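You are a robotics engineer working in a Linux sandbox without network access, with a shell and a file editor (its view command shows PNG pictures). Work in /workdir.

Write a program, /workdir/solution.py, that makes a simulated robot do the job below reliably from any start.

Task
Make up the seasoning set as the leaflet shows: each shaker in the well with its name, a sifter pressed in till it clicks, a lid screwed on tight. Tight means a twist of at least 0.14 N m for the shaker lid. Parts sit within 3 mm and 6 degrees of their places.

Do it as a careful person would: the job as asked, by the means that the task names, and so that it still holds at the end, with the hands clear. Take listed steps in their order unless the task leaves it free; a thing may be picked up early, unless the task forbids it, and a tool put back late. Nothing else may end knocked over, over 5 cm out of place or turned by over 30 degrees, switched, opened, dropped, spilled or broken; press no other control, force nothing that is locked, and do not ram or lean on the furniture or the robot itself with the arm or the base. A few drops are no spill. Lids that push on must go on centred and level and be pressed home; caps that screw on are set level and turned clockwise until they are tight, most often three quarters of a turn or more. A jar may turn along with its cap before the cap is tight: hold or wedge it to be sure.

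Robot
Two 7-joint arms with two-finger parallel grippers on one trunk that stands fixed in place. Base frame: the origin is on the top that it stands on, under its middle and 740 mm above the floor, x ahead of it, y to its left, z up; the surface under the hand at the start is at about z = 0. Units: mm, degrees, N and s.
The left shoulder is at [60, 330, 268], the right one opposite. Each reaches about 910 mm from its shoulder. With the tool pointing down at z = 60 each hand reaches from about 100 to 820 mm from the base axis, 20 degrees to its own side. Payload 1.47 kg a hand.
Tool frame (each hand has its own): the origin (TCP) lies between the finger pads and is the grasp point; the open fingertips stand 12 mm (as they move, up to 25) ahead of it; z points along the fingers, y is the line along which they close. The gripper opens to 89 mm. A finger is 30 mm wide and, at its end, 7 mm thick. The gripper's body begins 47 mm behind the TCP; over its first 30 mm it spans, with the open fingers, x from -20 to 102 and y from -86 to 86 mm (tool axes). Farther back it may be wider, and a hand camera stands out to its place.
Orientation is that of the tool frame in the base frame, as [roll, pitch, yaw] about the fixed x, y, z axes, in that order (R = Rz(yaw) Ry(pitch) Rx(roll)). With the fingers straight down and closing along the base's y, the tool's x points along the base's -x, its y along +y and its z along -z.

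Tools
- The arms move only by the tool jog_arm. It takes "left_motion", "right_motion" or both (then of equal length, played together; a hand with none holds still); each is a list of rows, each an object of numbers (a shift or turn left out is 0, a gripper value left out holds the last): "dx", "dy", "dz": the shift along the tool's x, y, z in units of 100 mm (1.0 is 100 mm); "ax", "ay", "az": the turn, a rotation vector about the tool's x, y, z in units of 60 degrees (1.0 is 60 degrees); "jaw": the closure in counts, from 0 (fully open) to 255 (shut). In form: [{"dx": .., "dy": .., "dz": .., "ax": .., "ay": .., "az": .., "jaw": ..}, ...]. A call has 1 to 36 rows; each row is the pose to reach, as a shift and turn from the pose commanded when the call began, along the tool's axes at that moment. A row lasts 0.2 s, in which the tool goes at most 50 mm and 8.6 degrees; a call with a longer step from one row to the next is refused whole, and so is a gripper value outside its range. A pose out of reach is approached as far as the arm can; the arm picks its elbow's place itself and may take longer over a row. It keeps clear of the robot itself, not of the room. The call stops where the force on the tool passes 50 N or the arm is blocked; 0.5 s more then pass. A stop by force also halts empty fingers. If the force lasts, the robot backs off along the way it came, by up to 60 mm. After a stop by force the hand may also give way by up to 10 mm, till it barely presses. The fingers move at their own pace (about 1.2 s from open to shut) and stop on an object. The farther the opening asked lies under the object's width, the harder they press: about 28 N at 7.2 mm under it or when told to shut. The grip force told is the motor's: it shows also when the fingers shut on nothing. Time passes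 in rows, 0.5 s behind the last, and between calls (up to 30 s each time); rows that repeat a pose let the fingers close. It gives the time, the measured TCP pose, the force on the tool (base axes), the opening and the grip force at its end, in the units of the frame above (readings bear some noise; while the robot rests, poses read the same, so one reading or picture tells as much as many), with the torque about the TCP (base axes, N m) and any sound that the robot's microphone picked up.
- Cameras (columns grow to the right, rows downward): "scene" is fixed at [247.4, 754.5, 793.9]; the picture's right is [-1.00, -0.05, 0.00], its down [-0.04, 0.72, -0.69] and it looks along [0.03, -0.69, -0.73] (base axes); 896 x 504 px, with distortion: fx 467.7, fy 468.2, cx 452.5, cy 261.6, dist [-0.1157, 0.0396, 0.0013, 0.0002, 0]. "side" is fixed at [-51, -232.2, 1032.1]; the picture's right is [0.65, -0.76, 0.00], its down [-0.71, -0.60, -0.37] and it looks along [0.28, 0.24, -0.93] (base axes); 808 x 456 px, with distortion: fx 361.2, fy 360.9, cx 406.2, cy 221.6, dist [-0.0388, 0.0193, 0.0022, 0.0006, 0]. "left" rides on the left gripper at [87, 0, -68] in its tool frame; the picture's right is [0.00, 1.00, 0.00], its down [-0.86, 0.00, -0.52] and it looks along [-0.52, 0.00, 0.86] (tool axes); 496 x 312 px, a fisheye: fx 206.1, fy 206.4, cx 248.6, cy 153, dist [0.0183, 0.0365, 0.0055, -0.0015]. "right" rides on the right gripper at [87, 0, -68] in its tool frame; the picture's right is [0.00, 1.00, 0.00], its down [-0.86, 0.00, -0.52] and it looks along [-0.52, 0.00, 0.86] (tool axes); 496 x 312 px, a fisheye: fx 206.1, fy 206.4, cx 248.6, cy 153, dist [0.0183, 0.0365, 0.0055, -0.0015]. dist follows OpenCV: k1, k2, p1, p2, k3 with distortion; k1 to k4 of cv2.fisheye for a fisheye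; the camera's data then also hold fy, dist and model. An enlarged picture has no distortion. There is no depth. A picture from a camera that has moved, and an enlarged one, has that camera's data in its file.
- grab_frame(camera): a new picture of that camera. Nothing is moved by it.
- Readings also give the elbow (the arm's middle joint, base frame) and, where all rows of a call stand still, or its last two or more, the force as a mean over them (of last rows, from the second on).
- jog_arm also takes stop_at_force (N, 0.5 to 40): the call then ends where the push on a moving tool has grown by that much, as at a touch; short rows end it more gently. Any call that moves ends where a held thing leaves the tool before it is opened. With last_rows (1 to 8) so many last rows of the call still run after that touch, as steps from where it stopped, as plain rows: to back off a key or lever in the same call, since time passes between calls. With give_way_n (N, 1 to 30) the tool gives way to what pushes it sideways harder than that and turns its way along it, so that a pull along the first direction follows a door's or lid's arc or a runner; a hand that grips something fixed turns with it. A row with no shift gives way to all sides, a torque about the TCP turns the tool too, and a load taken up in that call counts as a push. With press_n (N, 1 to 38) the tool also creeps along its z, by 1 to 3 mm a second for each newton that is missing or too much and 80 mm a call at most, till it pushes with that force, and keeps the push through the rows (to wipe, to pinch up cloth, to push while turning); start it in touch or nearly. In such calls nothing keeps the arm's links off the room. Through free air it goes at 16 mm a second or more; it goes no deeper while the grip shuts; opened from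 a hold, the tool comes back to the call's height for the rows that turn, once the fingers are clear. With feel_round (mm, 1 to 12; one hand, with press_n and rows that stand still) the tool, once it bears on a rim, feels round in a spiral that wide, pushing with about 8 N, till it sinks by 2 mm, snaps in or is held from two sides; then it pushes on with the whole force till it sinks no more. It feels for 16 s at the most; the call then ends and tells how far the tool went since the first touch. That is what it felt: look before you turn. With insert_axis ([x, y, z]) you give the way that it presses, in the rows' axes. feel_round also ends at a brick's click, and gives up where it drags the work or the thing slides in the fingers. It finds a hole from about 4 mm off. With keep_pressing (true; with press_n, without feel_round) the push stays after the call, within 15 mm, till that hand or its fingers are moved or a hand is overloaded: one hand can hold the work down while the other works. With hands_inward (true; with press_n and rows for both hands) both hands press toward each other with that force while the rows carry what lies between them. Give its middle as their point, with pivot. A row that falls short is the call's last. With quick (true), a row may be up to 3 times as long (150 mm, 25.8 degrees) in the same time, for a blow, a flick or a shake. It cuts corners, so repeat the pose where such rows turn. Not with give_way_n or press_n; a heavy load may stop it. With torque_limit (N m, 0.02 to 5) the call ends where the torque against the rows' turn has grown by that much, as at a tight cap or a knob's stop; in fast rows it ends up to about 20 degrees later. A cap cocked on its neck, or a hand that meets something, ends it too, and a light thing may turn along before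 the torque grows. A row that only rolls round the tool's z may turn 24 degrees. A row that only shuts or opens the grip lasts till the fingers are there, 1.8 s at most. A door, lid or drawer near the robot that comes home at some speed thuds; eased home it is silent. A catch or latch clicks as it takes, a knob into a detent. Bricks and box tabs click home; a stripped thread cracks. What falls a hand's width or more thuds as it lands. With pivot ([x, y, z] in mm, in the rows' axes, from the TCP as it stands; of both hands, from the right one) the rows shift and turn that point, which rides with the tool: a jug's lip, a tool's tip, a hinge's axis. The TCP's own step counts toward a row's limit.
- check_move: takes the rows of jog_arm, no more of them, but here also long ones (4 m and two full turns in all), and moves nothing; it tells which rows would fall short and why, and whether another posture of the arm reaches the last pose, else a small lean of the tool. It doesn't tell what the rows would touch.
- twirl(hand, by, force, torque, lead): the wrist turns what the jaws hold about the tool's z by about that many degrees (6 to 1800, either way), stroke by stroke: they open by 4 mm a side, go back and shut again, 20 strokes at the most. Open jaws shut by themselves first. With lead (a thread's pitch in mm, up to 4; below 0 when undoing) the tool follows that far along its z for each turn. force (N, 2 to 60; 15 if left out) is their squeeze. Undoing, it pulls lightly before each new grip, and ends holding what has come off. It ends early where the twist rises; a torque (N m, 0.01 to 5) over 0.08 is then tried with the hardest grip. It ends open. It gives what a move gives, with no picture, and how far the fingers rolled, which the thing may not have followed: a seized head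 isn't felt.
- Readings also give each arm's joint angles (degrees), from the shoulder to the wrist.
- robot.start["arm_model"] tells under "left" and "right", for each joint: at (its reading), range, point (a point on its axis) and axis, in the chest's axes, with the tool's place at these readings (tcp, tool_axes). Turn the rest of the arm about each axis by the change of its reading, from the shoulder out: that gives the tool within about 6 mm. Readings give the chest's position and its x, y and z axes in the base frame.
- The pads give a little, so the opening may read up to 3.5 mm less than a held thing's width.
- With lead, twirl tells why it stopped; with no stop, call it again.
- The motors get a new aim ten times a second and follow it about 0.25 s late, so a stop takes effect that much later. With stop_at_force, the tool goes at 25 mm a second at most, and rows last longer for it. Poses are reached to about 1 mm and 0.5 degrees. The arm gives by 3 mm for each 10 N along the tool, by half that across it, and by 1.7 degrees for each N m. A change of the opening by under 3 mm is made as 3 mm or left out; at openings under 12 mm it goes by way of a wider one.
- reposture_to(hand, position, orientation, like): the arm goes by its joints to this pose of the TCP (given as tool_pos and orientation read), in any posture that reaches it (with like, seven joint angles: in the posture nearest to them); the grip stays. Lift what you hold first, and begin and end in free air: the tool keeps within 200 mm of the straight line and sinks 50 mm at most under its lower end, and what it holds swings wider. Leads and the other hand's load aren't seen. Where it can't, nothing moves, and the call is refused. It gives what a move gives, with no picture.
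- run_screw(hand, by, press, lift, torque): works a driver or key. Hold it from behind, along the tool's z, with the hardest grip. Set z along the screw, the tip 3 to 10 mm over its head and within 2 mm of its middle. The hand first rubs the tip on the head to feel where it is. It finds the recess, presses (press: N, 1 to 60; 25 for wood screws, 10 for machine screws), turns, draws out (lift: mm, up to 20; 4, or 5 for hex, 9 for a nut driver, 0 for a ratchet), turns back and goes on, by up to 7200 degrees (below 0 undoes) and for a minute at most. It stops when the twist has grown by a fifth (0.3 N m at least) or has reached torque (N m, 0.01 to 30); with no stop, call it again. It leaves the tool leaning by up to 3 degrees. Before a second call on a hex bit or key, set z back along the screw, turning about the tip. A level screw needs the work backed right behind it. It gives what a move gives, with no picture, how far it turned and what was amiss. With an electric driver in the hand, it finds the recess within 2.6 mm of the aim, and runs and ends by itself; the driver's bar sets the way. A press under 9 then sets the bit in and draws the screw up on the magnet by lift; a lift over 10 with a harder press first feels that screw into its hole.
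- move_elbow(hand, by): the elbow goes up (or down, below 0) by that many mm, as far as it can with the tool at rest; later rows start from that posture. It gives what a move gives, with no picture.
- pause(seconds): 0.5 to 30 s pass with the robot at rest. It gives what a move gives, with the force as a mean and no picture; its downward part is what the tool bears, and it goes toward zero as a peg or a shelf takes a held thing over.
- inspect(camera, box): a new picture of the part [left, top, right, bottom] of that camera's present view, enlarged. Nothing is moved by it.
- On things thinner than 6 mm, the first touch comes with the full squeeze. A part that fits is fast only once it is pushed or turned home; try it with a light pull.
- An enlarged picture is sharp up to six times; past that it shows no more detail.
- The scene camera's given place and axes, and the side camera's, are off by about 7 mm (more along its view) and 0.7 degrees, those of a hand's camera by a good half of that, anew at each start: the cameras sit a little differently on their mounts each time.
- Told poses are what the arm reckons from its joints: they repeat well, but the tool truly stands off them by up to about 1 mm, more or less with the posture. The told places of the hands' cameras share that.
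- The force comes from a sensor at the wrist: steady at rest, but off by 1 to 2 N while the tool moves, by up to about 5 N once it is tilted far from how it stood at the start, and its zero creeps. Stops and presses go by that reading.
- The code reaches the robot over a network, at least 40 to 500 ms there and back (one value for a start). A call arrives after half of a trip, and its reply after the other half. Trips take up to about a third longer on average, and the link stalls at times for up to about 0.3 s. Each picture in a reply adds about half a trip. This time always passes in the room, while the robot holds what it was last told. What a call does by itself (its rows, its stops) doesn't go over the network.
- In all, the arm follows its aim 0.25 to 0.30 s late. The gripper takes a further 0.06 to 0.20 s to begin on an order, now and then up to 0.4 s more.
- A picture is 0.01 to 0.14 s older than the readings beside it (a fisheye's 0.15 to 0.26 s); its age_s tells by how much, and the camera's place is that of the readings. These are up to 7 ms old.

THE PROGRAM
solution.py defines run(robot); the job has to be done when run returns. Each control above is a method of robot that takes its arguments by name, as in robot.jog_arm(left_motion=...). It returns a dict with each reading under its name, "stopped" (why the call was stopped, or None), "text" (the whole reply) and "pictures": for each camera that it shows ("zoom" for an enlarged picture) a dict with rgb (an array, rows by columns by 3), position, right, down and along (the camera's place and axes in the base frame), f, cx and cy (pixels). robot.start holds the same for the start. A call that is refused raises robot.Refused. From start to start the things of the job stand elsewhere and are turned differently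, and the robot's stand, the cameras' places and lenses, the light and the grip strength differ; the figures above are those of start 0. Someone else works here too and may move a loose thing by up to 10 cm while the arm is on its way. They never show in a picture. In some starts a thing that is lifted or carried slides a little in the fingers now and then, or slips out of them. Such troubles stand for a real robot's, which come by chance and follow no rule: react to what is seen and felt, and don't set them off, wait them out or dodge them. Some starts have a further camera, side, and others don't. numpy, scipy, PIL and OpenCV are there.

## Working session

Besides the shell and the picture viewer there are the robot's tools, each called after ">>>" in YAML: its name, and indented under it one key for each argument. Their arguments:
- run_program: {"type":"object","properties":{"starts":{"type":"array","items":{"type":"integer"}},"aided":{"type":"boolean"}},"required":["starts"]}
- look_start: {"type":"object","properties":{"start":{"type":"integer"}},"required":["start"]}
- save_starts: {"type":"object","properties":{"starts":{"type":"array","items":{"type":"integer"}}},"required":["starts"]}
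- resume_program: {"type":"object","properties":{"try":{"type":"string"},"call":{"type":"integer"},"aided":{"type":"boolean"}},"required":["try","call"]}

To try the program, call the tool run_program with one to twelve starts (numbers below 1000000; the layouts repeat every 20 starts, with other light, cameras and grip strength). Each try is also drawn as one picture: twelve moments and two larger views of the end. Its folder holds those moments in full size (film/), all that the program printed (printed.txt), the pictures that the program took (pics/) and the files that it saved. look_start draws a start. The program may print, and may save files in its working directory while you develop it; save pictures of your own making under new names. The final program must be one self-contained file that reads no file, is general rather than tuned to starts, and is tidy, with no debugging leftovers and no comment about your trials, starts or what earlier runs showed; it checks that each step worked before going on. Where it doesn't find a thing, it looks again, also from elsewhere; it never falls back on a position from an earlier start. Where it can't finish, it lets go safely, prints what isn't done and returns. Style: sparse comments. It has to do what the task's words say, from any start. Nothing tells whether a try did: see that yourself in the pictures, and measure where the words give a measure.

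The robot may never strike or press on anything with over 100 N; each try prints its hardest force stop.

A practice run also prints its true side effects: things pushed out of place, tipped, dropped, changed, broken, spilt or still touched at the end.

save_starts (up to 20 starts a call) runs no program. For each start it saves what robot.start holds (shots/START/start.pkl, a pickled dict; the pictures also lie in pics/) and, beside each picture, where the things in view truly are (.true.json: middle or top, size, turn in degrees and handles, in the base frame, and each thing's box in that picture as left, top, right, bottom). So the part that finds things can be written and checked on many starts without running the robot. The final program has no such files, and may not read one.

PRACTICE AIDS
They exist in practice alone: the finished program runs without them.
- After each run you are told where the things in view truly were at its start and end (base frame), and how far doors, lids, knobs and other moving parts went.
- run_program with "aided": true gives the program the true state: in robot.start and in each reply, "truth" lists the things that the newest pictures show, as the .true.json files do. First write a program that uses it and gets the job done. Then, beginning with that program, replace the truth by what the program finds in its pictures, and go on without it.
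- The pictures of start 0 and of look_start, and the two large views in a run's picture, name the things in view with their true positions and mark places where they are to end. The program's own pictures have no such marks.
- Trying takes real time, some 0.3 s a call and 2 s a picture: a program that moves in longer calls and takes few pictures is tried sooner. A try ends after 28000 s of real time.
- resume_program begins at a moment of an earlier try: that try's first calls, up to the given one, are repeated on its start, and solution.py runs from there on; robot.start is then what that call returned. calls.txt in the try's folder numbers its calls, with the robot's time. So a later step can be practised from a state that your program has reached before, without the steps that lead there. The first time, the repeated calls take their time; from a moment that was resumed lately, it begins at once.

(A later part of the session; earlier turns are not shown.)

```bash
cd /workdir/dev; cat p2_view.py p3_fit.py
```

```text
# ---------------------------------------------------------------- pictures

# Pictures are judged by three tints, from log colour: lightness, greyness (against wood) and greenness.
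TINTS = np.array([[1 / 3, 1 / 3, 1 / 3], [-1, 0, 1], [-0.5, 1, -0.5]], np.float32)


class View:
    """A hand camera's enlarged picture; its pose follows the arm's present estimate of the camera's mount."""

    def __init__(self, picture, arm, width):
        self.picture, self.arm = picture, arm
        self.told = np.array([picture['right'], picture['down'], picture['along']], float)
        self.size = np.array(picture['rgb'].shape[1::-1])
        self.colours = [cv2.GaussianBlur(picture['rgb'].astype(np.float32), (0, 0), 0.7) + 4]
        for _ in range(5):
            self.colours.append(cv2.pyrDown(self.colours[-1]))
        self.tinted = [np.log(level) @ TINTS.T for level in self.colours]
        tool = self.told.T @ CAMERA_AXES
        tcp = picture['position'] - tool @ CAMERA_AT
        self.fingers = [Thing('finger', tcp + tool @ np.add(a, b) / 2, tool, np.subtract(b, a) + 3)
                        for a, b in finger_boxes(width)]

    @property
    def position(self):
        return self.picture['position'] + self.arm.mount[:3] @ self.told

    @property
    def matrix(self):
        pic = self.picture
        lens = np.array([[pic['f'], 0, pic['cx']], [0, pic['f'], pic['cy']], [0, 0, 1]])
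        return lens @ rv(self.arm.mount[3:]) @ self.told

    def project(self, points):
        return flatten((points - self.position) @ self.matrix.T)

    def scale(self, point):
        """Pixels for each mm at a point."""
        return self.picture['f'] / max((point - self.position) @ self.told[2], 20)

    def inside(self, pixels, border=2):
        return ((pixels > border) & (pixels < self.size - 1 - border)).all(-1)

    def sees(self, points, blockers=()):
        seen = self.inside(self.project(points))
        for thing in (*self.fingers, *blockers):
            seen &= ~thing.hides(points, self.position)
        return seen


def flatten(rays):
    return rays[..., :2] / np.maximum(rays[..., 2:], 1)


def sample(levels, pixels, sigma):
    """A picture's values at some pixels, smoothed over about sigma pixels; NaN outside it."""
    level = int(np.clip(round(np.log2(sigma / 0.8)), 0, len(levels) - 1))
    where = (pixels.reshape(-1, 2) / 2 ** level).astype(np.float32)
    table = np.concatenate([where, np.zeros((256 - len(where) % 256, 2), np.float32)]).reshape(-1, 256, 2)
    values = cv2.remap(levels[level], table, None, cv2.INTER_LINEAR, borderValue=(np.nan,) * 4)
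    return values.reshape(-1, 3)[:len(where)].reshape(pixels.shape[:-1] + (3,))
# ---------------------------------------------------------------- fitting things to pictures

# How the tints fall across a border, from its inner to its outer side; 1 is a clear border.
GREY, LIGHT, PALE, HOLE, BOARD, ANY = (0, 4, 0), (4, 0, 0), (2, 3, 0), (-3, 0, 0), (3, -1, 8), (0, 0, 0)
BORDER = np.dtype([('at', 'f4', 3), ('out', 'f4', 3), ('face', 'f4', 3), ('key', 'f4', 3), ('room', 'f4'), ('exact', '?')])


def straight(a, b, out, face, key, room, step, exact=True):
    """A border from a to b on a face; room is how far its two sides keep their looks."""
    count = max(round(np.linalg.norm(np.subtract(b, a)) / step), 1)
    return np.array([(a + np.subtract(b, a) * (i + 0.5) / count, out, face, key, room, exact)
                     for i in range(count)], BORDER)


def circle(x, y, z, radius, key, room, count, slope=0):
    """A round border; with a slope it counts only on the side that is near the camera (or far, below 0)."""
    outs = rz(np.arange(count) * 2 * np.pi / count)[:, :, 0]
    return np.array([((x, y, z) + radius * out, out, unit(UP + slope * out), key, room, True) for out in outs], BORDER)


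def hoop(z, radius, end, room, count):
    """The end of a round wall, as seen on that wall."""
    borders = circle(0, 0, z, radius, ANY, room, count)
    borders['face'], borders['out'] = borders['out'], end * UP
    return borders


def rectangle(x, y, z, length, width, key, room, step, corner=2):
    sides = []
    for turn, (a, b) in zip(rz(np.arange(4) * np.pi / 2), [(length / 2, width / 2), (width / 2, length / 2)] * 2):
        sides.append(straight(turn @ (a, corner - b, z) + (x, y, 0), turn @ (a, b - corner, z) + (x, y, 0),
                              turn[:, 0], UP, key, room, step))
    return np.concatenate(sides)


def turned(borders, R):
    borders = borders.copy()
    for field in ('at', 'out', 'face'):
        borders[field] = borders[field] @ R.T
    return borders


def shaker_borders():
    front, side = np.array([1, 0, 0]), np.array([0, 1, 0])
    face = [straight((x, -15, z), (x, 15, z), out * UP, front, PALE, room, 4.5)
            for x, z, out, room in ((21.2, 10.2, 1, 3), (21.2, -1.9, -1, 3), (20.5, 15.8, -1, 4), (20.6, -30.6, 1, 3))]
    for s in (-1, 1):
        face += [straight((21.3, 16.05 * s, -1), (21.3, 16.05 * s, 9), s * side, front, PALE, 2, 3.4),
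                 straight((20.5, 20 * s, -28), (20.5, 20 * s, 14), -s * side, front, PALE, 6, 8, False),
                 straight((0, 16.5 * s, 26), (0, 16.5 * s, 35), s * side, front, GREY, 6, 4, False)]
    face.append(straight((20, -17, 22), (20, 17, 22), front, UP, GREY, 6, 5, False))
    return np.concatenate([turned(np.concatenate(face), yawed(90 * k)) for k in range(4)]
                          + [circle(0, 0, 35.9, 17, PALE, 2, 24), circle(0, 0, 35.3, 13.65, np.negative(LIGHT), 2, 20)])


SIFTER_HOLES = np.concatenate([circle(x, y, 5.5, 1.8, HOLE, 1.8, 10)
                               for x, y, _ in [(0, 0, 0), *8 * rz(np.arange(6) * np.pi / 3)[:, :, 0]]])
BORDERS = {
    'shaker': shaker_borders(),
    'lid': np.concatenate([circle(0, 0, 10, 19.65, ANY, 4, 48), hoop(9.1, 20.55, 1, 4, 48), hoop(-10, 20.7, -1, 4, 24),
                           turned(circle(0, 0, 10, 20.7, ANY, 3, 36), FLIP), turned(circle(0, 0, 10, 18.3, ANY, 2, 36), FLIP)]),
    'sifter': np.concatenate([circle(0, 0, 5.5, 16.4, ANY, 4, 36), hoop(1.5, 16.87, -1, 2, 24), SIFTER_HOLES, turned(SIFTER_HOLES, FLIP),
                              turned(circle(0, 0, -1.5, 16.8, ANY, 3, 36), FLIP), turned(circle(0, 0, 5.5, 12.6, ANY, 2, 24), FLIP)]),
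    'lid board': rectangle(0, 0, 5, 220, 220, BOARD, 12, 10, 14),
    'shaker board': rectangle(0, 0, 5, 190, 190, BOARD, 12, 10, 14),
    'leaflet': np.concatenate([straight((-205, -2, -148.5), (205, -2, -148.5), -UP, (0, -1, 0), GREY, 16, 8)] + [
        straight((210 * s, -2, -145), (210 * s, -2, 30), (s, 0, 0), (0, -1, 0), GREY, 16, 8) for s in (-1, 1)]),
    'block': np.concatenate([rectangle(0, 0, 15, 304, 96, PALE, 12, 6)]
                            + [rectangle(x, WELL_Y, 15, WELL_WIDTH, WELL_WIDTH, np.negative(LIGHT), 12, 5) for x in WELL_X]),
}

# Caps in the fingers lie in shadow and in front of anything; so does a sifter in its shaker.
CLOSE_BORDERS = {
    'shaker': BORDERS['shaker'],
    'neck': np.concatenate([circle(0, 0, 0, 13.4, ANY, 2, 48), circle(0, 0, 0, 17, ANY, 2, 48)]),
    'lid': np.concatenate([circle(0, 0, 10, 19.65, ANY, 3, 72), circle(0, 0, -10, 20.7, ANY, 4, 48, 50),
                           circle(0, 0, 8.9, 20.5, ANY, 1, 32, 50)]),
    'sifter': np.concatenate([circle(0, 0, 5.5, 16.25, ANY, 3, 48, -3.5), circle(0, 0, 1.5, 16.87, ANY, 2, 24, 50), SIFTER_HOLES]),
}


def clearness(fall, key):
    clear = sum(fall[..., k] * key[..., k] for k in range(3))
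    return clear if key.any(-1).all() else np.where(key.any(-1), clear, 4 * np.linalg.norm(fall, axis=-1))


def agreement(borders, views, p, R, blur):
    """For many poses, how well the pictures show borders where a thing would have them, give or take blur mm."""
    blur = min(blur, borders['room'].max())
    step = borders['out'] * np.minimum(blur, borders['room'])[:, None]
    sides = np.concatenate([borders['at'] - step, borders['at'] + step]).astype(np.float32)
    sides = np.c_[sides, np.ones(len(sides), np.float32)]
    total = np.zeros(len(p))
    for view in views:
        near = view.inside(view.project(p), -np.linalg.norm(step + borders['at'], axis=1).max() * view.scale(p.mean(0)))
        if not near.any():
            continue
        away = p[near] - view.position
        poses = (view.matrix @ np.concatenate([R[near], away[..., None]], 2)).astype(np.float32)
        u, v, depth = (poses[:, k] @ sides.T for k in range(3))
        depth = np.maximum(depth, 1)
        tints = sample(view.tinted, np.stack([u / depth, v / depth], -1), 0.45 * blur * view.scale(p[near].mean(0)))
        clear = clearness(tints[:, :len(borders)] - tints[:, len(borders):], borders['key'])
        eye = -np.einsum('nij,ni->nj', R[near], away).astype(np.float32)
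        shown = (eye @ borders['face'].T - (borders['at'] * borders['face']).sum(1)) / np.linalg.norm(eye, axis=1)[:, None]
        total[near] += np.nansum(np.clip(3 * shown - 0.3, 0, 1) * (clear / (1 + np.abs(clear)) - 0.15), 1)
    return total / len(borders)


def search(thing, views, spread, blurs, borders=None, count=200, axes=np.eye(3)):
    """Moves a thing to where it agrees best with the pictures; spread is in mm and degrees, along the axes."""
    borders = BORDERS[thing.kind] if borders is None else borders
    random = np.random.default_rng(0)
    mean, root = np.zeros(6), np.diag(np.array(spread, float)) @ np.kron(np.eye(2), axes.T)
    for blur in blurs:
        tries = mean + random.standard_normal((count, len(root))) @ root
        tries[0] = mean
        score = agreement(borders, views, thing.p + tries[:, :3], rv(tries[:, 3:]) @ thing.R, blur)
        best = tries[np.argsort(-score)[:count // 12]]
        root = np.vstack([(best - best.mean(0)) * 1.1 / np.sqrt(len(best)), 0.3 * np.linalg.qr(root)[1]])
        mean = best[:len(best) // 2].mean(0)
    found = thing.moved(thing.p + mean[:3], rv(mean[3:]) @ thing.R)
    found.score = score.max()
    return found


def sightings(view, thing, reach, blockers=(), borders=None):
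    """Where a thing's borders lie in a picture, within reach mm: points, pixels, directions across, and clearness."""
    borders = BORDERS[thing.kind] if borders is None else borders
    points = thing.place(borders['at'])
    facing_us = (unit(view.position - points) * (borders['face'] @ thing.R.T)).sum(1)
    keep = borders['exact'] & (facing_us > 0.2) & view.sees(points, blockers)
    borders, points = borders[keep], points[keep]
    at, scale = view.project(points), view.scale(thing.p)
    along = unit(view.project(points + np.cross(borders['face'], borders['out']) @ thing.R.T) - at)
    across = view.project(points + borders['out'] @ thing.R.T) - at
    across -= along * (across * along).sum(1, keepdims=True)
    span = np.maximum(np.minimum(reach * scale, 0.7 * borders['room'] * np.linalg.norm(across, axis=1)), 2.0)
    across = unit(across)
    sigma = max(reach * scale / 8, 1.0)
    ticks = np.linspace(-1, 1, 21)
    line = at[:, None] + across[:, None] * (span[:, None] * ticks)[..., None]
    inner, outer = (sum(sample(view.colours, line + (side * across + shift * along)[:, None] * sigma, sigma)
                        for shift in (-2, 0, 2)) for side in (-1.2, 1.2))
    fall = 3 * (inner - outer) / np.mean(inner + outer, 1, keepdims=True) @ TINTS.T
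    clear = np.nan_to_num(clearness(fall, borders['key'][:, None]))
    peaks = (clear[:, 1:-1] >= clear[:, 2:]) & (clear[:, 1:-1] > clear[:, :-2])
    best = (clear[:, 1:-1] * peaks * np.exp(-ticks[1:-1] ** 2)).argmax(1)
    row = np.arange(len(best))
    a, b, c = (clear[row, best + k] for k in range(3))
    offset = (ticks[best + 1] + 0.1 * np.clip((a - c) / (2 * (a - 2 * b + c) - 1e-9), -1, 1)) * span
    return borders['at'], at + across * offset[:, None], across / scale, np.clip(2 * b - 0.2, 0, 1) * peaks[row, best]


def misfit(view, thing, seen):
    local, pixels, across, _ = seen
    return ((view.project(thing.place(local)) - pixels) * across).sum(1)


def solve(misfits, weights, start, spread, tolerance):
    """Robust least squares, with each unknown held near zero by its spread."""
    x, spread = np.array(start, float), np.array(spread, float)
    free = np.flatnonzero(spread)
    for _ in range(5):
        r = misfits(x)
        J = np.array([(misfits(x + 0.01 * np.eye(len(x))[k]) - r) / 0.01 for k in free]).T.reshape(len(r), len(free))
        w = weights / (1 + (r / tolerance) ** 2) ** 2 / 0.4 ** 2
        hold = 1 / spread[free] ** 2
        x[free] -= np.linalg.solve(J.T * w @ J + np.diag(hold), J.T * w @ r + hold * x[free])
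    return x


def fit(thing, views, spread, reaches=(2.5, 1.5, 1.0), blockers=(), borders=None, axes=np.eye(3)):
    """Lays a thing's borders onto those in the pictures. Its match is the share of them that is found in place."""
    def posed(x):
        return thing.moved(thing.p + axes @ x[:3], rv(axes @ x[3:]) @ thing.R)

    def misfits(x):
        return np.concatenate([misfit(view, posed(x), s) for view, s in zip(views, seen)])

    x = np.zeros(6)
    for reach in reaches:
        seen = [sightings(view, posed(x), reach, blockers, borders) for view in views]
        weights = np.concatenate([s[3] for s in seen])
        x = solve(misfits, weights, x, spread, 0.6 * reach)
    found = posed(x)
    found.score = thing.score
    found.match = (weights * np.exp(-(misfits(x) / (0.6 * min(reach, 1))) ** 2)).sum() / max(len(weights), 20)
    return found


def calibrate(arm, views, block):
    """Finds how a hand's camera sits on its mount from several pictures of the block; gives the block's place."""
    def misfits(x):
        arm.mount = x[:6]
        posed = [block.moved(block.p + x[6:9] + slack[:3], yawed(x[9]) @ block.R @ rv(slack[3:])) for slack in x[10:].reshape(-1, 6)]
        return np.concatenate([misfit(*each) for each in zip(views, posed, seen)])

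    seen, matches = [], []
    for view in views:
        alone = search(block, [view], (6, 6, 5, 0, 0, 1.5), (8, 6, 4, 3, 2, 1.5))
        alone = fit(alone, [view], (9, 9, 9, 1, 1, 3), (3, 2, 1.2))
        seen.append(sightings(view, alone, 1.2))
        matches.append(alone.match)
    # Besides the mount and the block, each picture has a little slack: the arm stands off its told poses.
    spread = (3, 3, 3, 0.35, 0.35, 0.35, 20, 20, 0, 5) + (0.4, 0.4, 0.4, 1, 0.15, 0.04) * len(views)
    x = np.r_[arm.mount, np.zeros(len(spread) - 6)]
    for tolerance in (20, 3, 1):
        x = solve(misfits, np.concatenate([s[3] * (match > 0.5) for s, match in zip(seen, matches)]), x, spread, tolerance)
    arm.mount = x[:6]
    block = block.moved(block.p + x[6:9], yawed(x[9]) @ block.R)
    block.match = np.median(matches)
    return block
```

```bash
cd /workdir/dev; cat p4_find.py
```

```text
# ---------------------------------------------------------------- finding things

def turns_of(*steps):
    """Turns for pairs of a tilt and the step between the directions to which a thing leans."""
    return np.array([yawed(a) @ rv([0, tilt, 0]) for tilt, step in steps for a in np.arange(0, 360 if tilt else 90, step)])


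def floor_under(places, supports):
    """The height of what lies under each place."""
    floor = np.zeros(places.shape[:-1])
    for thing in supports:
        inside = box_distance((places - thing.p[:2]) @ thing.R[:2, :2], thing.half[:2]) < -4
        floor = np.maximum(floor, inside * (thing.p[2] + thing.half[2]))
    return floor


def rest_heights(kind, places, turns, supports):
    """For each turn and place, how high a thing's middle is when it lies there."""
    outlines = Thing(kind, (0, 0, 0)).outline(step=18) @ turns.transpose(0, 2, 1)
    supports = [t for t in supports if t.distance(np.c_[places, np.full(len(places), t.p[2])]).min() < 40]
    return np.array([(floor_under(places[:, None] + points[:, :2], supports) - points[:, 2]).max(1) for points in outlines])


def peaks(borders, views, places, turns, heights, blur, count, apart):
    """The best poses, some way apart, out of all places and turns."""
    heights = np.broadcast_to(heights, (len(turns), len(places)))
    score = np.stack([agreement(borders, views, np.c_[places, z], np.tile(R, (len(places), 1, 1)), blur)
                      for R, z in zip(turns, heights)], 1)
    best, found = score.max(1), []
    while len(found) < count and best.max() > -np.inf:
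        k = best.argmax()
        turn = score[k].argmax()
        found.append((at_height(places[k], heights[turn, k]), turns[turn]))
        best[np.linalg.norm(places - places[k], axis=1) < apart] = -np.inf
    return found


def grid(low, high, step):
    return np.stack(np.meshgrid(*(np.arange(a, b + step / 2, step) for a, b in zip(low, high))), -1).reshape(-1, 2).astype(float)


def find_large(kind, views, low, high):
    """The block, a board or the leaflet, somewhere between two corners."""
    lean = rv([-LEAFLET_LEAN * (kind == 'leaflet'), 0, 0])
    yaws = np.arange(0, 90, 7.5) if 'board' in kind else np.arange(-135, -44, 5)
    turns, height = rz(np.radians(yaws)) @ lean, SIZE[kind][2] / 2 * lean[2, 2]
    borders = BORDERS[kind][::len(BORDERS[kind]) // 40]
    tries = [search(Thing(kind, p, R), views, (8, 8, 0, 0, 0, 3), (12, 8, 6, 4, 3), count=120)
             for p, R in peaks(borders, views, grid(low, high, 14), turns, height, 12, 3, 30)]
    return fit(max(tries, key=lambda t: t.score), views, (6, 6, 0, 0, 0, 3), (4, 3))


def settle_shaker(shaker, views):
    shaker = search(shaker, views, (4, 4, 4, 9, 9, 9), (5, 4, 3.5, 3, 2.5), BORDERS['shaker'][::2], 150)
    shaker = search(shaker, views, (1.5, 1.5, 1.5, 4, 4, 4), (2.5, 2, 1.5, 1.5), count=120)
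    shaker = fit(shaker, views, (2, 2, 2, 4, 4, 4))
    shaker.score += shaker.match
    return shaker


def liveliest(views, places, share):
    """The places around which the pictures look least like plain wood."""
    ball = 20 * unit(lattice((-1, -1, -1), (1, 1, 1), 1)) + np.c_[places, np.full(len(places), 40)][:, None]
    spread = np.array([sample(view.tinted, view.project(ball), 2 * view.scale(ball.mean((0, 1))))[..., 1].std(1) for view in views])
    mean = np.nansum(spread, 0) / (np.isfinite(spread).sum(0) + 0.3)
    return places[mean >= np.quantile(mean, 1 - share)]


def distinct(things, least, apart):
    kept = []
    for thing in sorted(things, key=lambda t: -t.score):
        if thing.score > least and all(np.linalg.norm(thing.p - other.p) > apart for other in kept):
            kept.append(thing)
    return kept


def find_shakers(views, places, count, supports):
    turns = turns_of((0, 18), (25, 60), (50, 40), (72, 30), (90, 20), (180, 30))
    broad = BORDERS['shaker'][BORDERS['shaker']['room'] > 2][::2]
    places = liveliest(views, places, min(500 / len(places), 1))
    starts = peaks(broad, views, places, turns, rest_heights('shaker', places, turns, supports), 5, count, 16)
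    return distinct([settle_shaker(Thing('shaker', p, R), views) for p, R in starts], 0.35, 40)


def lettering(view, thing, middle, right, up, width, height):
    """The dark print in a field on a thing, cut to its extent; None where the field is not in sight."""
    u, v = np.meshgrid(np.linspace(-0.5, 0.5, 160), np.linspace(0.5, -0.5, 48))
    points = thing.place(middle + u[..., None] * width * np.array(right) + v[..., None] * height * np.array(up))
    if not view.sees(points).all():
        return None
    light = sample(view.tinted, view.project(points), 0.7)[..., 0]
    return cut(cv2.morphologyEx(light, cv2.MORPH_BLACKHAT, np.ones((23, 13))))


def cut(ink):
    ink = np.clip(ink / (np.percentile(ink, 95) + 1e-6), 0, 1)
    rows = np.flatnonzero(np.percentile(ink, 85, 1) > 0.45)
    if len(rows) < 5:
        return np.zeros(64 * 12)
    ink = ink[rows[0]:rows[-1] + 1].astype(np.float32)
    columns = np.flatnonzero(ink.max(0) > 0.35)
    ink = cv2.resize(ink[:, columns[0]:columns[-1] + 1], (64, 12), interpolation=cv2.INTER_AREA)
    ink = cv2.GaussianBlur(ink, (0, 0), 0.9).ravel()
    return unit(ink - ink.mean())


def written(word):
    letters = [cv2.putText(np.zeros((90, 70), np.uint8), letter, (10, 70), cv2.FONT_HERSHEY_SIMPLEX, 2, 255, 8)
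               for letter in word.upper()]
    return cut(np.hstack([np.pad(letter[:, letter.any(0)], ((0, 0), (3, 3))) for letter in letters]))


WORDS = np.array([written(word) for word in SPICES])


def read_label(shaker, views):
    """How like each spice's name the labels in sight are."""
    total, weight = np.zeros(len(SPICES)), 1e-6
    for view, turn in itertools.product(views, rz(np.arange(4) * np.pi / 2)):
        side = shaker.moved(shaker.p, shaker.R @ turn)
        shown = unit(view.position - side.place([21, 0, 4])) @ side.R[:, 0]
        inks = [lettering(view, side, (21.2, y, 4.15 + z), (0, 1, 0), UP, 30.5, 9.5)
                for y in (0, -1, 1) for z in (0, -1, 1, -2, 2) if shown > 0.25]
        readings = [WORDS @ ink for ink in inks if ink is not None]
        if readings:
            total, weight = total + shown ** 2 * max(readings, key=max), weight + shown ** 2
    return total / weight


def read_wells(block, views):
    """The number of the well for each spice."""
    inks = [[lettering(view, block, (x, -30, 15), (1, 0, 0), (0, 1, 0), 66, 22) for view in views] for x in WELL_X]
    likeness = [sum((WORDS @ ink for ink in well if ink is not None), np.zeros(len(SPICES))) for well in inks]
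    return {SPICES[spice]: int(well) for well, spice in zip(*linear_sum_assignment(likeness, maximize=True))}


DISC = circle(0, 0, 0, 18.5, GREY, 7, 20)


CAP_TURNS = {'sifter': [turns_of((0, 90), (25, 45), (55, 30)), turns_of((125, 30), (155, 45), (180, 360))],
             'lid': [turns_of((0, 90), (25, 45), (50, 30)), turns_of((90, 15)), turns_of((130, 30), (155, 45), (180, 360))]}


def spun(sifter, views):
    """A sifter, turned so that its holes lie on those in the pictures."""
    R = sifter.R @ rz(np.radians(np.arange(0, 60, 3.0)))
    return sifter.moved(sifter.p, R[agreement(BORDERS['sifter'], views, np.tile(sifter.p, (len(R), 1)), R, 1.8).argmax()])


def settle_cap(cap, views):
    broad = BORDERS[cap.kind][BORDERS[cap.kind]['room'] >= 2]
    cap = search(cap, views, (2, 2, 3, 8, 8, 8), (3, 2.5, 2, 1.5, 1.2), broad, 150)
    cap = search(spun(cap, views) if cap.kind == 'sifter' else cap, views, (1, 1, 1, 3, 3, 3), (1.8, 1.2, 0.8), count=120)
    cap = fit(cap, views, (3, 3, 3, 8, 8, 8), (1.5, 1))
    cap.score = 2 * cap.score / len(views) + cap.match
    return cap


def right_way_up(lid, views):
    """A lid's two ends have the same outline, but its top is smooth and its inside fluted."""
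    shown = [unit(view.position - lid.p) @ lid.R[:, 2] * view.inside(view.project(lid.p)) for view in views]
    view, shown = max(zip(views, shown), key=lambda pair: abs(pair[1]))
    rings = np.multiply.outer((11, 13, 15, 16.5), rz(np.arange(90) * np.pi / 45)[:, :, 0]) + np.sign(shown) * lid.half[2] * UP
    light = sample(view.tinted, view.project(lid.place(rings)), 0.5 * view.scale(lid.p))[..., 0]
    smooth = np.abs(light - np.roll(light, 2, 1)).mean() < 0.033
    if abs(shown) < 0.3 or smooth == (shown > 0):
        return lid
    other = lid.moved(lid.p, lid.R @ FLIP)
    other.score = lid.score
    return fit(other, views, (3, 3, 3, 8, 8, 8), (1.5, 1))


def find_cap(views, places, supports, solids):
    """The likeliest lid or sifter at one of some places, whichever way up it lies."""
    found = []
    for kind, families in CAP_TURNS.items():
        broad = BORDERS[kind][BORDERS[kind]['room'] >= 2]
        for turns in families:
            starts = peaks(broad, views, places, turns, rest_heights(kind, places, turns, supports), 2.5, 2, 6)
            found += [settle_cap(Thing(kind, p, R), views) for p, R in starts]
    for cap in found:
        cap.score -= max(abs(gap(cap.outline(step=10), supports + solids + [TABLE])) - 4, 0) / 15
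    return max(found, key=lambda cap: cap.score)


def find_caps(views, places, count, supports, solids):
    heights, found = floor_under(places, supports) + np.array([[11], [21]]), []
    for top, _ in peaks(DISC, views, places, [np.eye(3)] * 2, heights, 6, count, 25):
        top = search(Thing('lid', top), views, (3, 3, 4, 0, 0, 0), (6, 4, 3), DISC, 100).p
        showing = [view for view in views if view.sees(top + DISC['at'], supports + solids).mean() > 0.6]
        found += [find_cap(showing, grid(top[:2] - 9, top[:2] + 9, 3), supports, solids)] if showing else []
    return distinct(found, 0.35, 25)


def laid_flat(thing, views):
    """A thing that nearly stands on one of its ends is made to."""
    if (7 if thing.kind == 'lid' else 4) < thing.tilt < 173:
        return thing
    flat = thing.moved(thing.p, yawed(thing.yaw) @ (FLIP if thing.tilt > 90 else np.eye(3)))
    for floor in (0, BOARD_TOP, SIZE['block'][2]):
        if abs(thing.p[2] - thing.half[2] - floor) < 5:
            flat.p[2] = floor + thing.half[2]
    return fit(flat, views, (2, 2, 0.3, 0, 0, 2), (1.5, 1))


def see_level(thing, view, reach):
    """Fits a thing whose height and tilt are known."""
    borders, holes = CLOSE_BORDERS[thing.kind], thing.kind == 'sifter'
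    places = thing.p[:2] + grid((-reach, -reach), (reach, reach), 0.8 if holes else 0.4)
    turns = thing.R @ rz(np.radians(np.arange(0, 60 if holes else 1, 6)))
    starts = peaks(SIFTER_HOLES if holes else borders, [view], places, turns, thing.p[2], 1.2 if holes else 0.5, 4, 1.5)
    return max((fit(thing.moved(*start), [view], (2, 2, 0, 0, 0, 4 * holes), (1, 0.6, 0.5, 0.4), borders=borders) for start in starts),
               key=lambda t: t.match)


def see_held(held, view, axes):
    """Where a thing sits between the fingers, in which it may have slid or swung; axes are the tool's."""
    borders, spread = CLOSE_BORDERS[held.kind], np.array([3, 1.2, 3, 0.3, 6, 0])
    spin = np.array([0, 0, 0, 0, 0, 3 if held.kind == 'sifter' else 0.3])
    starts = [see_level(held, view, 5)] if held.kind in ROUND else []
    for shift in (0, 4.5, -4.5):
        near = search(held.moved(held.p + shift * axes[:, 0]), [view], spread, (3, 3, 2.5, 2, 1.5), borders[borders['room'] >= 2], 250, axes)
        near = spun(near, [view]) if held.kind == 'sifter' else near
        near = search(near, [view], spread / 3 + spin, (1.8, 1.5, 1, 0.7, 0.5), borders, 200, axes)
        far = near.place([0, 0, near.half[2]]) - near.half[0] * axes[:, 0]
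        for turn in rv(np.outer(np.linspace(-6, 6, 9 if held.kind == 'lid' else 3), axes[:, 1])):
            starts.append(near.moved(far + turn @ (near.p - far), turn @ near.R))
    return max((fit(start, [view], 2 * spread + spin + 0.3, (1, 0.6, 0.5, 0.4), borders=borders, axes=axes) for start in starts),
               key=lambda t: t.match)
```

```bash
cd /workdir/dev; cat p5_plan.py
```

```text
# ---------------------------------------------------------------- choosing poses

Grasp = namedtuple('Grasp', 'arm load width opening final')
Rest = namedtuple('Rest', 'released tilt fall')

# Where the pads meet a thing: its width there, height over its middle, offset along the tool's x, depth behind the fingertips.
PLUG_WIDTH = 26.6
STRAIGHT_CONTACT = {'shaker': (42, 10, 0, 12), 'sifter': (34, 3.5, 0, 4), 'lid': (42, 2.5, 0, 7.5)}
OTHER_CONTACTS = {'shaker': [(42, height, 0, depth) for height in (10, 0) for depth in (12, 7)],
                  'sifter': [(34, 3.5, x, 3.3) for x in (0, 8, -8)] + [(PLUG_WIDTH, -2, x, 2) for x in (0, 13.5, -13.5)],
                  'lid': [(42, height, x, 6) for height in (3, -3) for x in (0, 8, -8)]}
APPROACH, LIFT, STEEPEST = 65.0, 45.0, 61.0

# The tilts at which a thing can lie, with how far off them and how high it may be let go, and the cost of going on from there.
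LEEWAY = {'shaker': {0: 3, 90: 15}, 'sifter': {0: 81, 180: 20}, 'lid': {0: 25, 90: 10, 180: 20}}
FALL = {'shaker': 0.5, 'sifter': 14, 'lid': 3}
REGRASP = {0: 18, 90: 65, 180: 115}


def post(x, y, radius, low, high):
    return Thing('post', (x, y, (low + high) / 2), size=(2 * radius, 2 * radius, high - low))


def cheapest(options, more):
    """Yields (cost, option) by rising cost; options come with a first cost, and more adds the rest when needed."""
    heap = [(cost, k, False, option) for k, (cost, option) in enumerate(options)]
    heapq.heapify(heap)
    while heap and heap[0][0] < np.inf:
        cost, k, whole, option = heapq.heappop(heap)
        if whole:
            yield cost, option
        else:
            heapq.heappush(heap, (cost + more(*option), k, True, option))


def squeeze(room, least, ample):
    """The cost of passing near something."""
    return np.inf if room < least else 8 * max((ample - room) / (ample - least), 0) ** 2


def holding(thing, load):
    """The tool's pose when it holds a thing that way."""
    R = thing.R @ load.R.T
    return thing.p - R @ load.p, R


def slant(R):
    return np.degrees(np.arccos(np.clip(-R[2, 2], -1, 1)))


def rests(load, width):
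    """Ways to let go of a held thing on the table, each with its cost."""
    def lowest(points):
        return (points @ turns[:, 2].T).min(0)

    pitches = np.arange(-60, 68, 2.5)
    turns = facing(0, pitches)
    bottom = lowest(load.outline(step=7))
    fall = np.maximum(bottom - np.minimum(lowest(HAND_BODY) - 6, lowest(hand_points(width)) - 0.5), 0)
    tilts = np.degrees(np.arccos(np.clip(turns[:, 2] @ load.R[:, 2], -1, 1)))
    for tilt, leeway in LEEWAY[load.kind].items():
        off = np.abs(tilts - tilt)
        cost = np.where((off <= leeway) & (fall <= FALL[load.kind]), off / 3 + fall + (pitches / 30) ** 2, np.inf)
        k = cost.argmin()
        if cost[k] < np.inf:
            height = turns[k, 2] @ load.p - bottom[k] + fall[k]
            yield REGRASP[tilt] + cost[k], Rest(load.moved(height * UP, turns[k] @ load.R), tilt, fall[k])


def toppled(rest):
    """The thing, once it has come to lie."""
    thing = rest.released
    lean = lean_of(thing.R[:, 2])
    lying = thing.moved(thing.p, rv(rest.tilt * unit(lean) - lean) @ thing.R)
    lying.p[2] += thing.outline()[:, 2].min() - rest.fall - lying.outline()[:, 2].min()
    return lying


@functools.cache
def loads(kind):
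    """The ways to hold a thing: the cost of what has to follow, its pose in the tool's frame, and its width there."""
    def between_pads(R, width, height, aside, depth):
        return Thing(kind, (aside, 0, tip_reach(width) - depth) - height * R[:, 2], R), width

    others = [between_pads(ry(np.radians(swing)) @ FLIP, *contact)
              for swing in (*range(-170, 181, 10), -125, 145) for contact in OTHER_CONTACTS[kind]]
    others += [between_pads(rv([90, 0, 0]), SIZE[kind][2], 0, 0, -3)] * (kind == 'lid')
    found = [(0, *between_pads(FLIP, *STRAIGHT_CONTACT[kind]))]
    for load, width in others:
        flange = Thing('post', load.place([0, 0, 3.5]), load.R, (34, 34, 4))
        cost = min((cost for cost, _ in rests(load, width)), default=np.inf)
        if cost < np.inf and (width != PLUG_WIDTH or gap(hand_points(width), [flange]) > 0.5):
            found.append((cost + 3 + (load.p[2] - tip_reach(width)) / 4 + abs(load.p[0]) / 8, load, width))
    return [(cost, load.moved(load.p, load.R @ yawed(roll)), width)
            for cost, load, width in found for roll in range(0, 360, 15 if kind in ROUND else 90)]


def grasps(thing, around, supports, well, dislike):
    """Ways to take a thing that is bound for a well, the best first; around holds each arm's obstacles."""
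    def more(arm, load, width, opening, _):
        p, R = holding(thing, load)
        cost = squeeze(gap(hand_points(width) @ R.T + p, supports), 1.5, 4.5) + squeeze(gap(HAND_BODY @ R.T + p, supports), 4, 12)
        if cost == np.inf:
            return cost
        hand = hand_points(opening) @ R.T
        for point in (p, p - 0.5 * APPROACH * R[:, 2], p - APPROACH * R[:, 2], p + LIFT * UP):
            room = gap(hand + point, around[arm])
            if room < -2:
                return np.inf
            cost += min(squeeze(room, 2.5, 12) / 2, 150 - 10 * room)  # a graze is the last resort
        return cost + max(arm.chain.strain(p, R), arm.chain.strain(p - APPROACH * R[:, 2], R)) + dislike(arm, p, R)

    options = []
    for arm in around:
        onward = min(arm.chain.strain(well, facing(heading)) for heading in (0, 90, -90))
        for cost, load, width in loads(thing.kind):
            lean = slant(thing.R @ load.R.T)
            if lean < STEEPEST:
                first = (cost or min(onward, REGRASP[0])) + (lean / 25) ** 2
                options += [(first + extra, Grasp(arm, load, width, width + play, not cost)) for play, extra in ((20, 0), (9, 3))]
    return cheapest(options, more)


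def viewpoints(arm, target, distance, obstacles, wish):
    """Poses from which the hand's camera looks at a thing; wish rates a heading."""
    def more(p, R):
        cost = arm.chain.strain(p, R)
        if cost < np.inf:
            hidden = np.any([t.hides(points, p + R @ CAMERA_AT) for t in obstacles if t.kind != 'post'], 0)
            cost += squeeze(gap(hand @ R.T + p, obstacles), CLEARANCE + 2, 35) + 20 * hidden.mean()
        return cost

    hand, points, options = hand_points(arm.width), target.outline(step=25), []
    points = points[points[:, 2] >= target.p[2]]
    for heading, pitch, further in itertools.product(range(-180, 180, 15), (0, -20, 20), (0, 50, 110)):
        R = facing(heading, pitch)
        p = target.p - R @ (CAMERA_AT + (distance + further) * CAMERA_AXES[2])
        options.append((wish(heading) + abs(pitch) / 5 + further / 20, (p, R)))
    return cheapest(options, more)


def resting_places(arm, boards, obstacles):
    """Where and how the held thing can be put down: upright if the grip allows it."""
    def more(thing, *_):
        p, R = holding(thing, arm.load)
        ends = (p, p - APPROACH * R[:, 2], p + LIFT * UP)
        cost = squeeze(gap(HAND_BODY @ R.T + p, [TABLE, *boards]), 5, 14)
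        cost += sum(squeeze(gap(hand @ R.T + point, obstacles), 12, 30) for point in ends)
        return cost if cost == np.inf else cost + max(arm.chain.strain(point, R) for point in ends)

    hand, spots = hand_points(arm.width + 11), grid((170, -330), (440, 560), 15)
    edge = np.min([box_distance(((spots - b.p[:2]) @ b.R[:2, :2]), b.half[:2]) for b in boards] + [np.full(len(spots), 99)], 0)
    spots = np.c_[spots, floor_under(spots, boards)]
    room = np.min([t.distance(spots + 20 * UP) for t in obstacles], 0)
    cost = np.linalg.norm(spots[:, :2] - arm.p[:2], axis=1) / 80 + (np.clip(90 - room, 0, None) / 15) ** 2
    cost += np.clip(np.abs(np.linalg.norm((spots - arm.chain.shoulder)[:, :2], axis=1) - 430) - 130, 0, None) / 8
    options = []
    for first, (thing, tilt, fall) in rests(arm.load, arm.width):
        reach = np.abs(thing.outline()[:, :2]).max() + 14 + fall
        fits = np.flatnonzero((np.abs(edge) > reach) & (room > reach + 10))
        options += [(first + cost[k], Rest(thing.moved(spots[k] + thing.p, yawed(yaw) @ thing.R), tilt, fall))
                    for k in fits[np.argsort(cost[fits])[:80:2]] for yaw in range(0, 360, 30)]
    return cheapest(options, more)
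```

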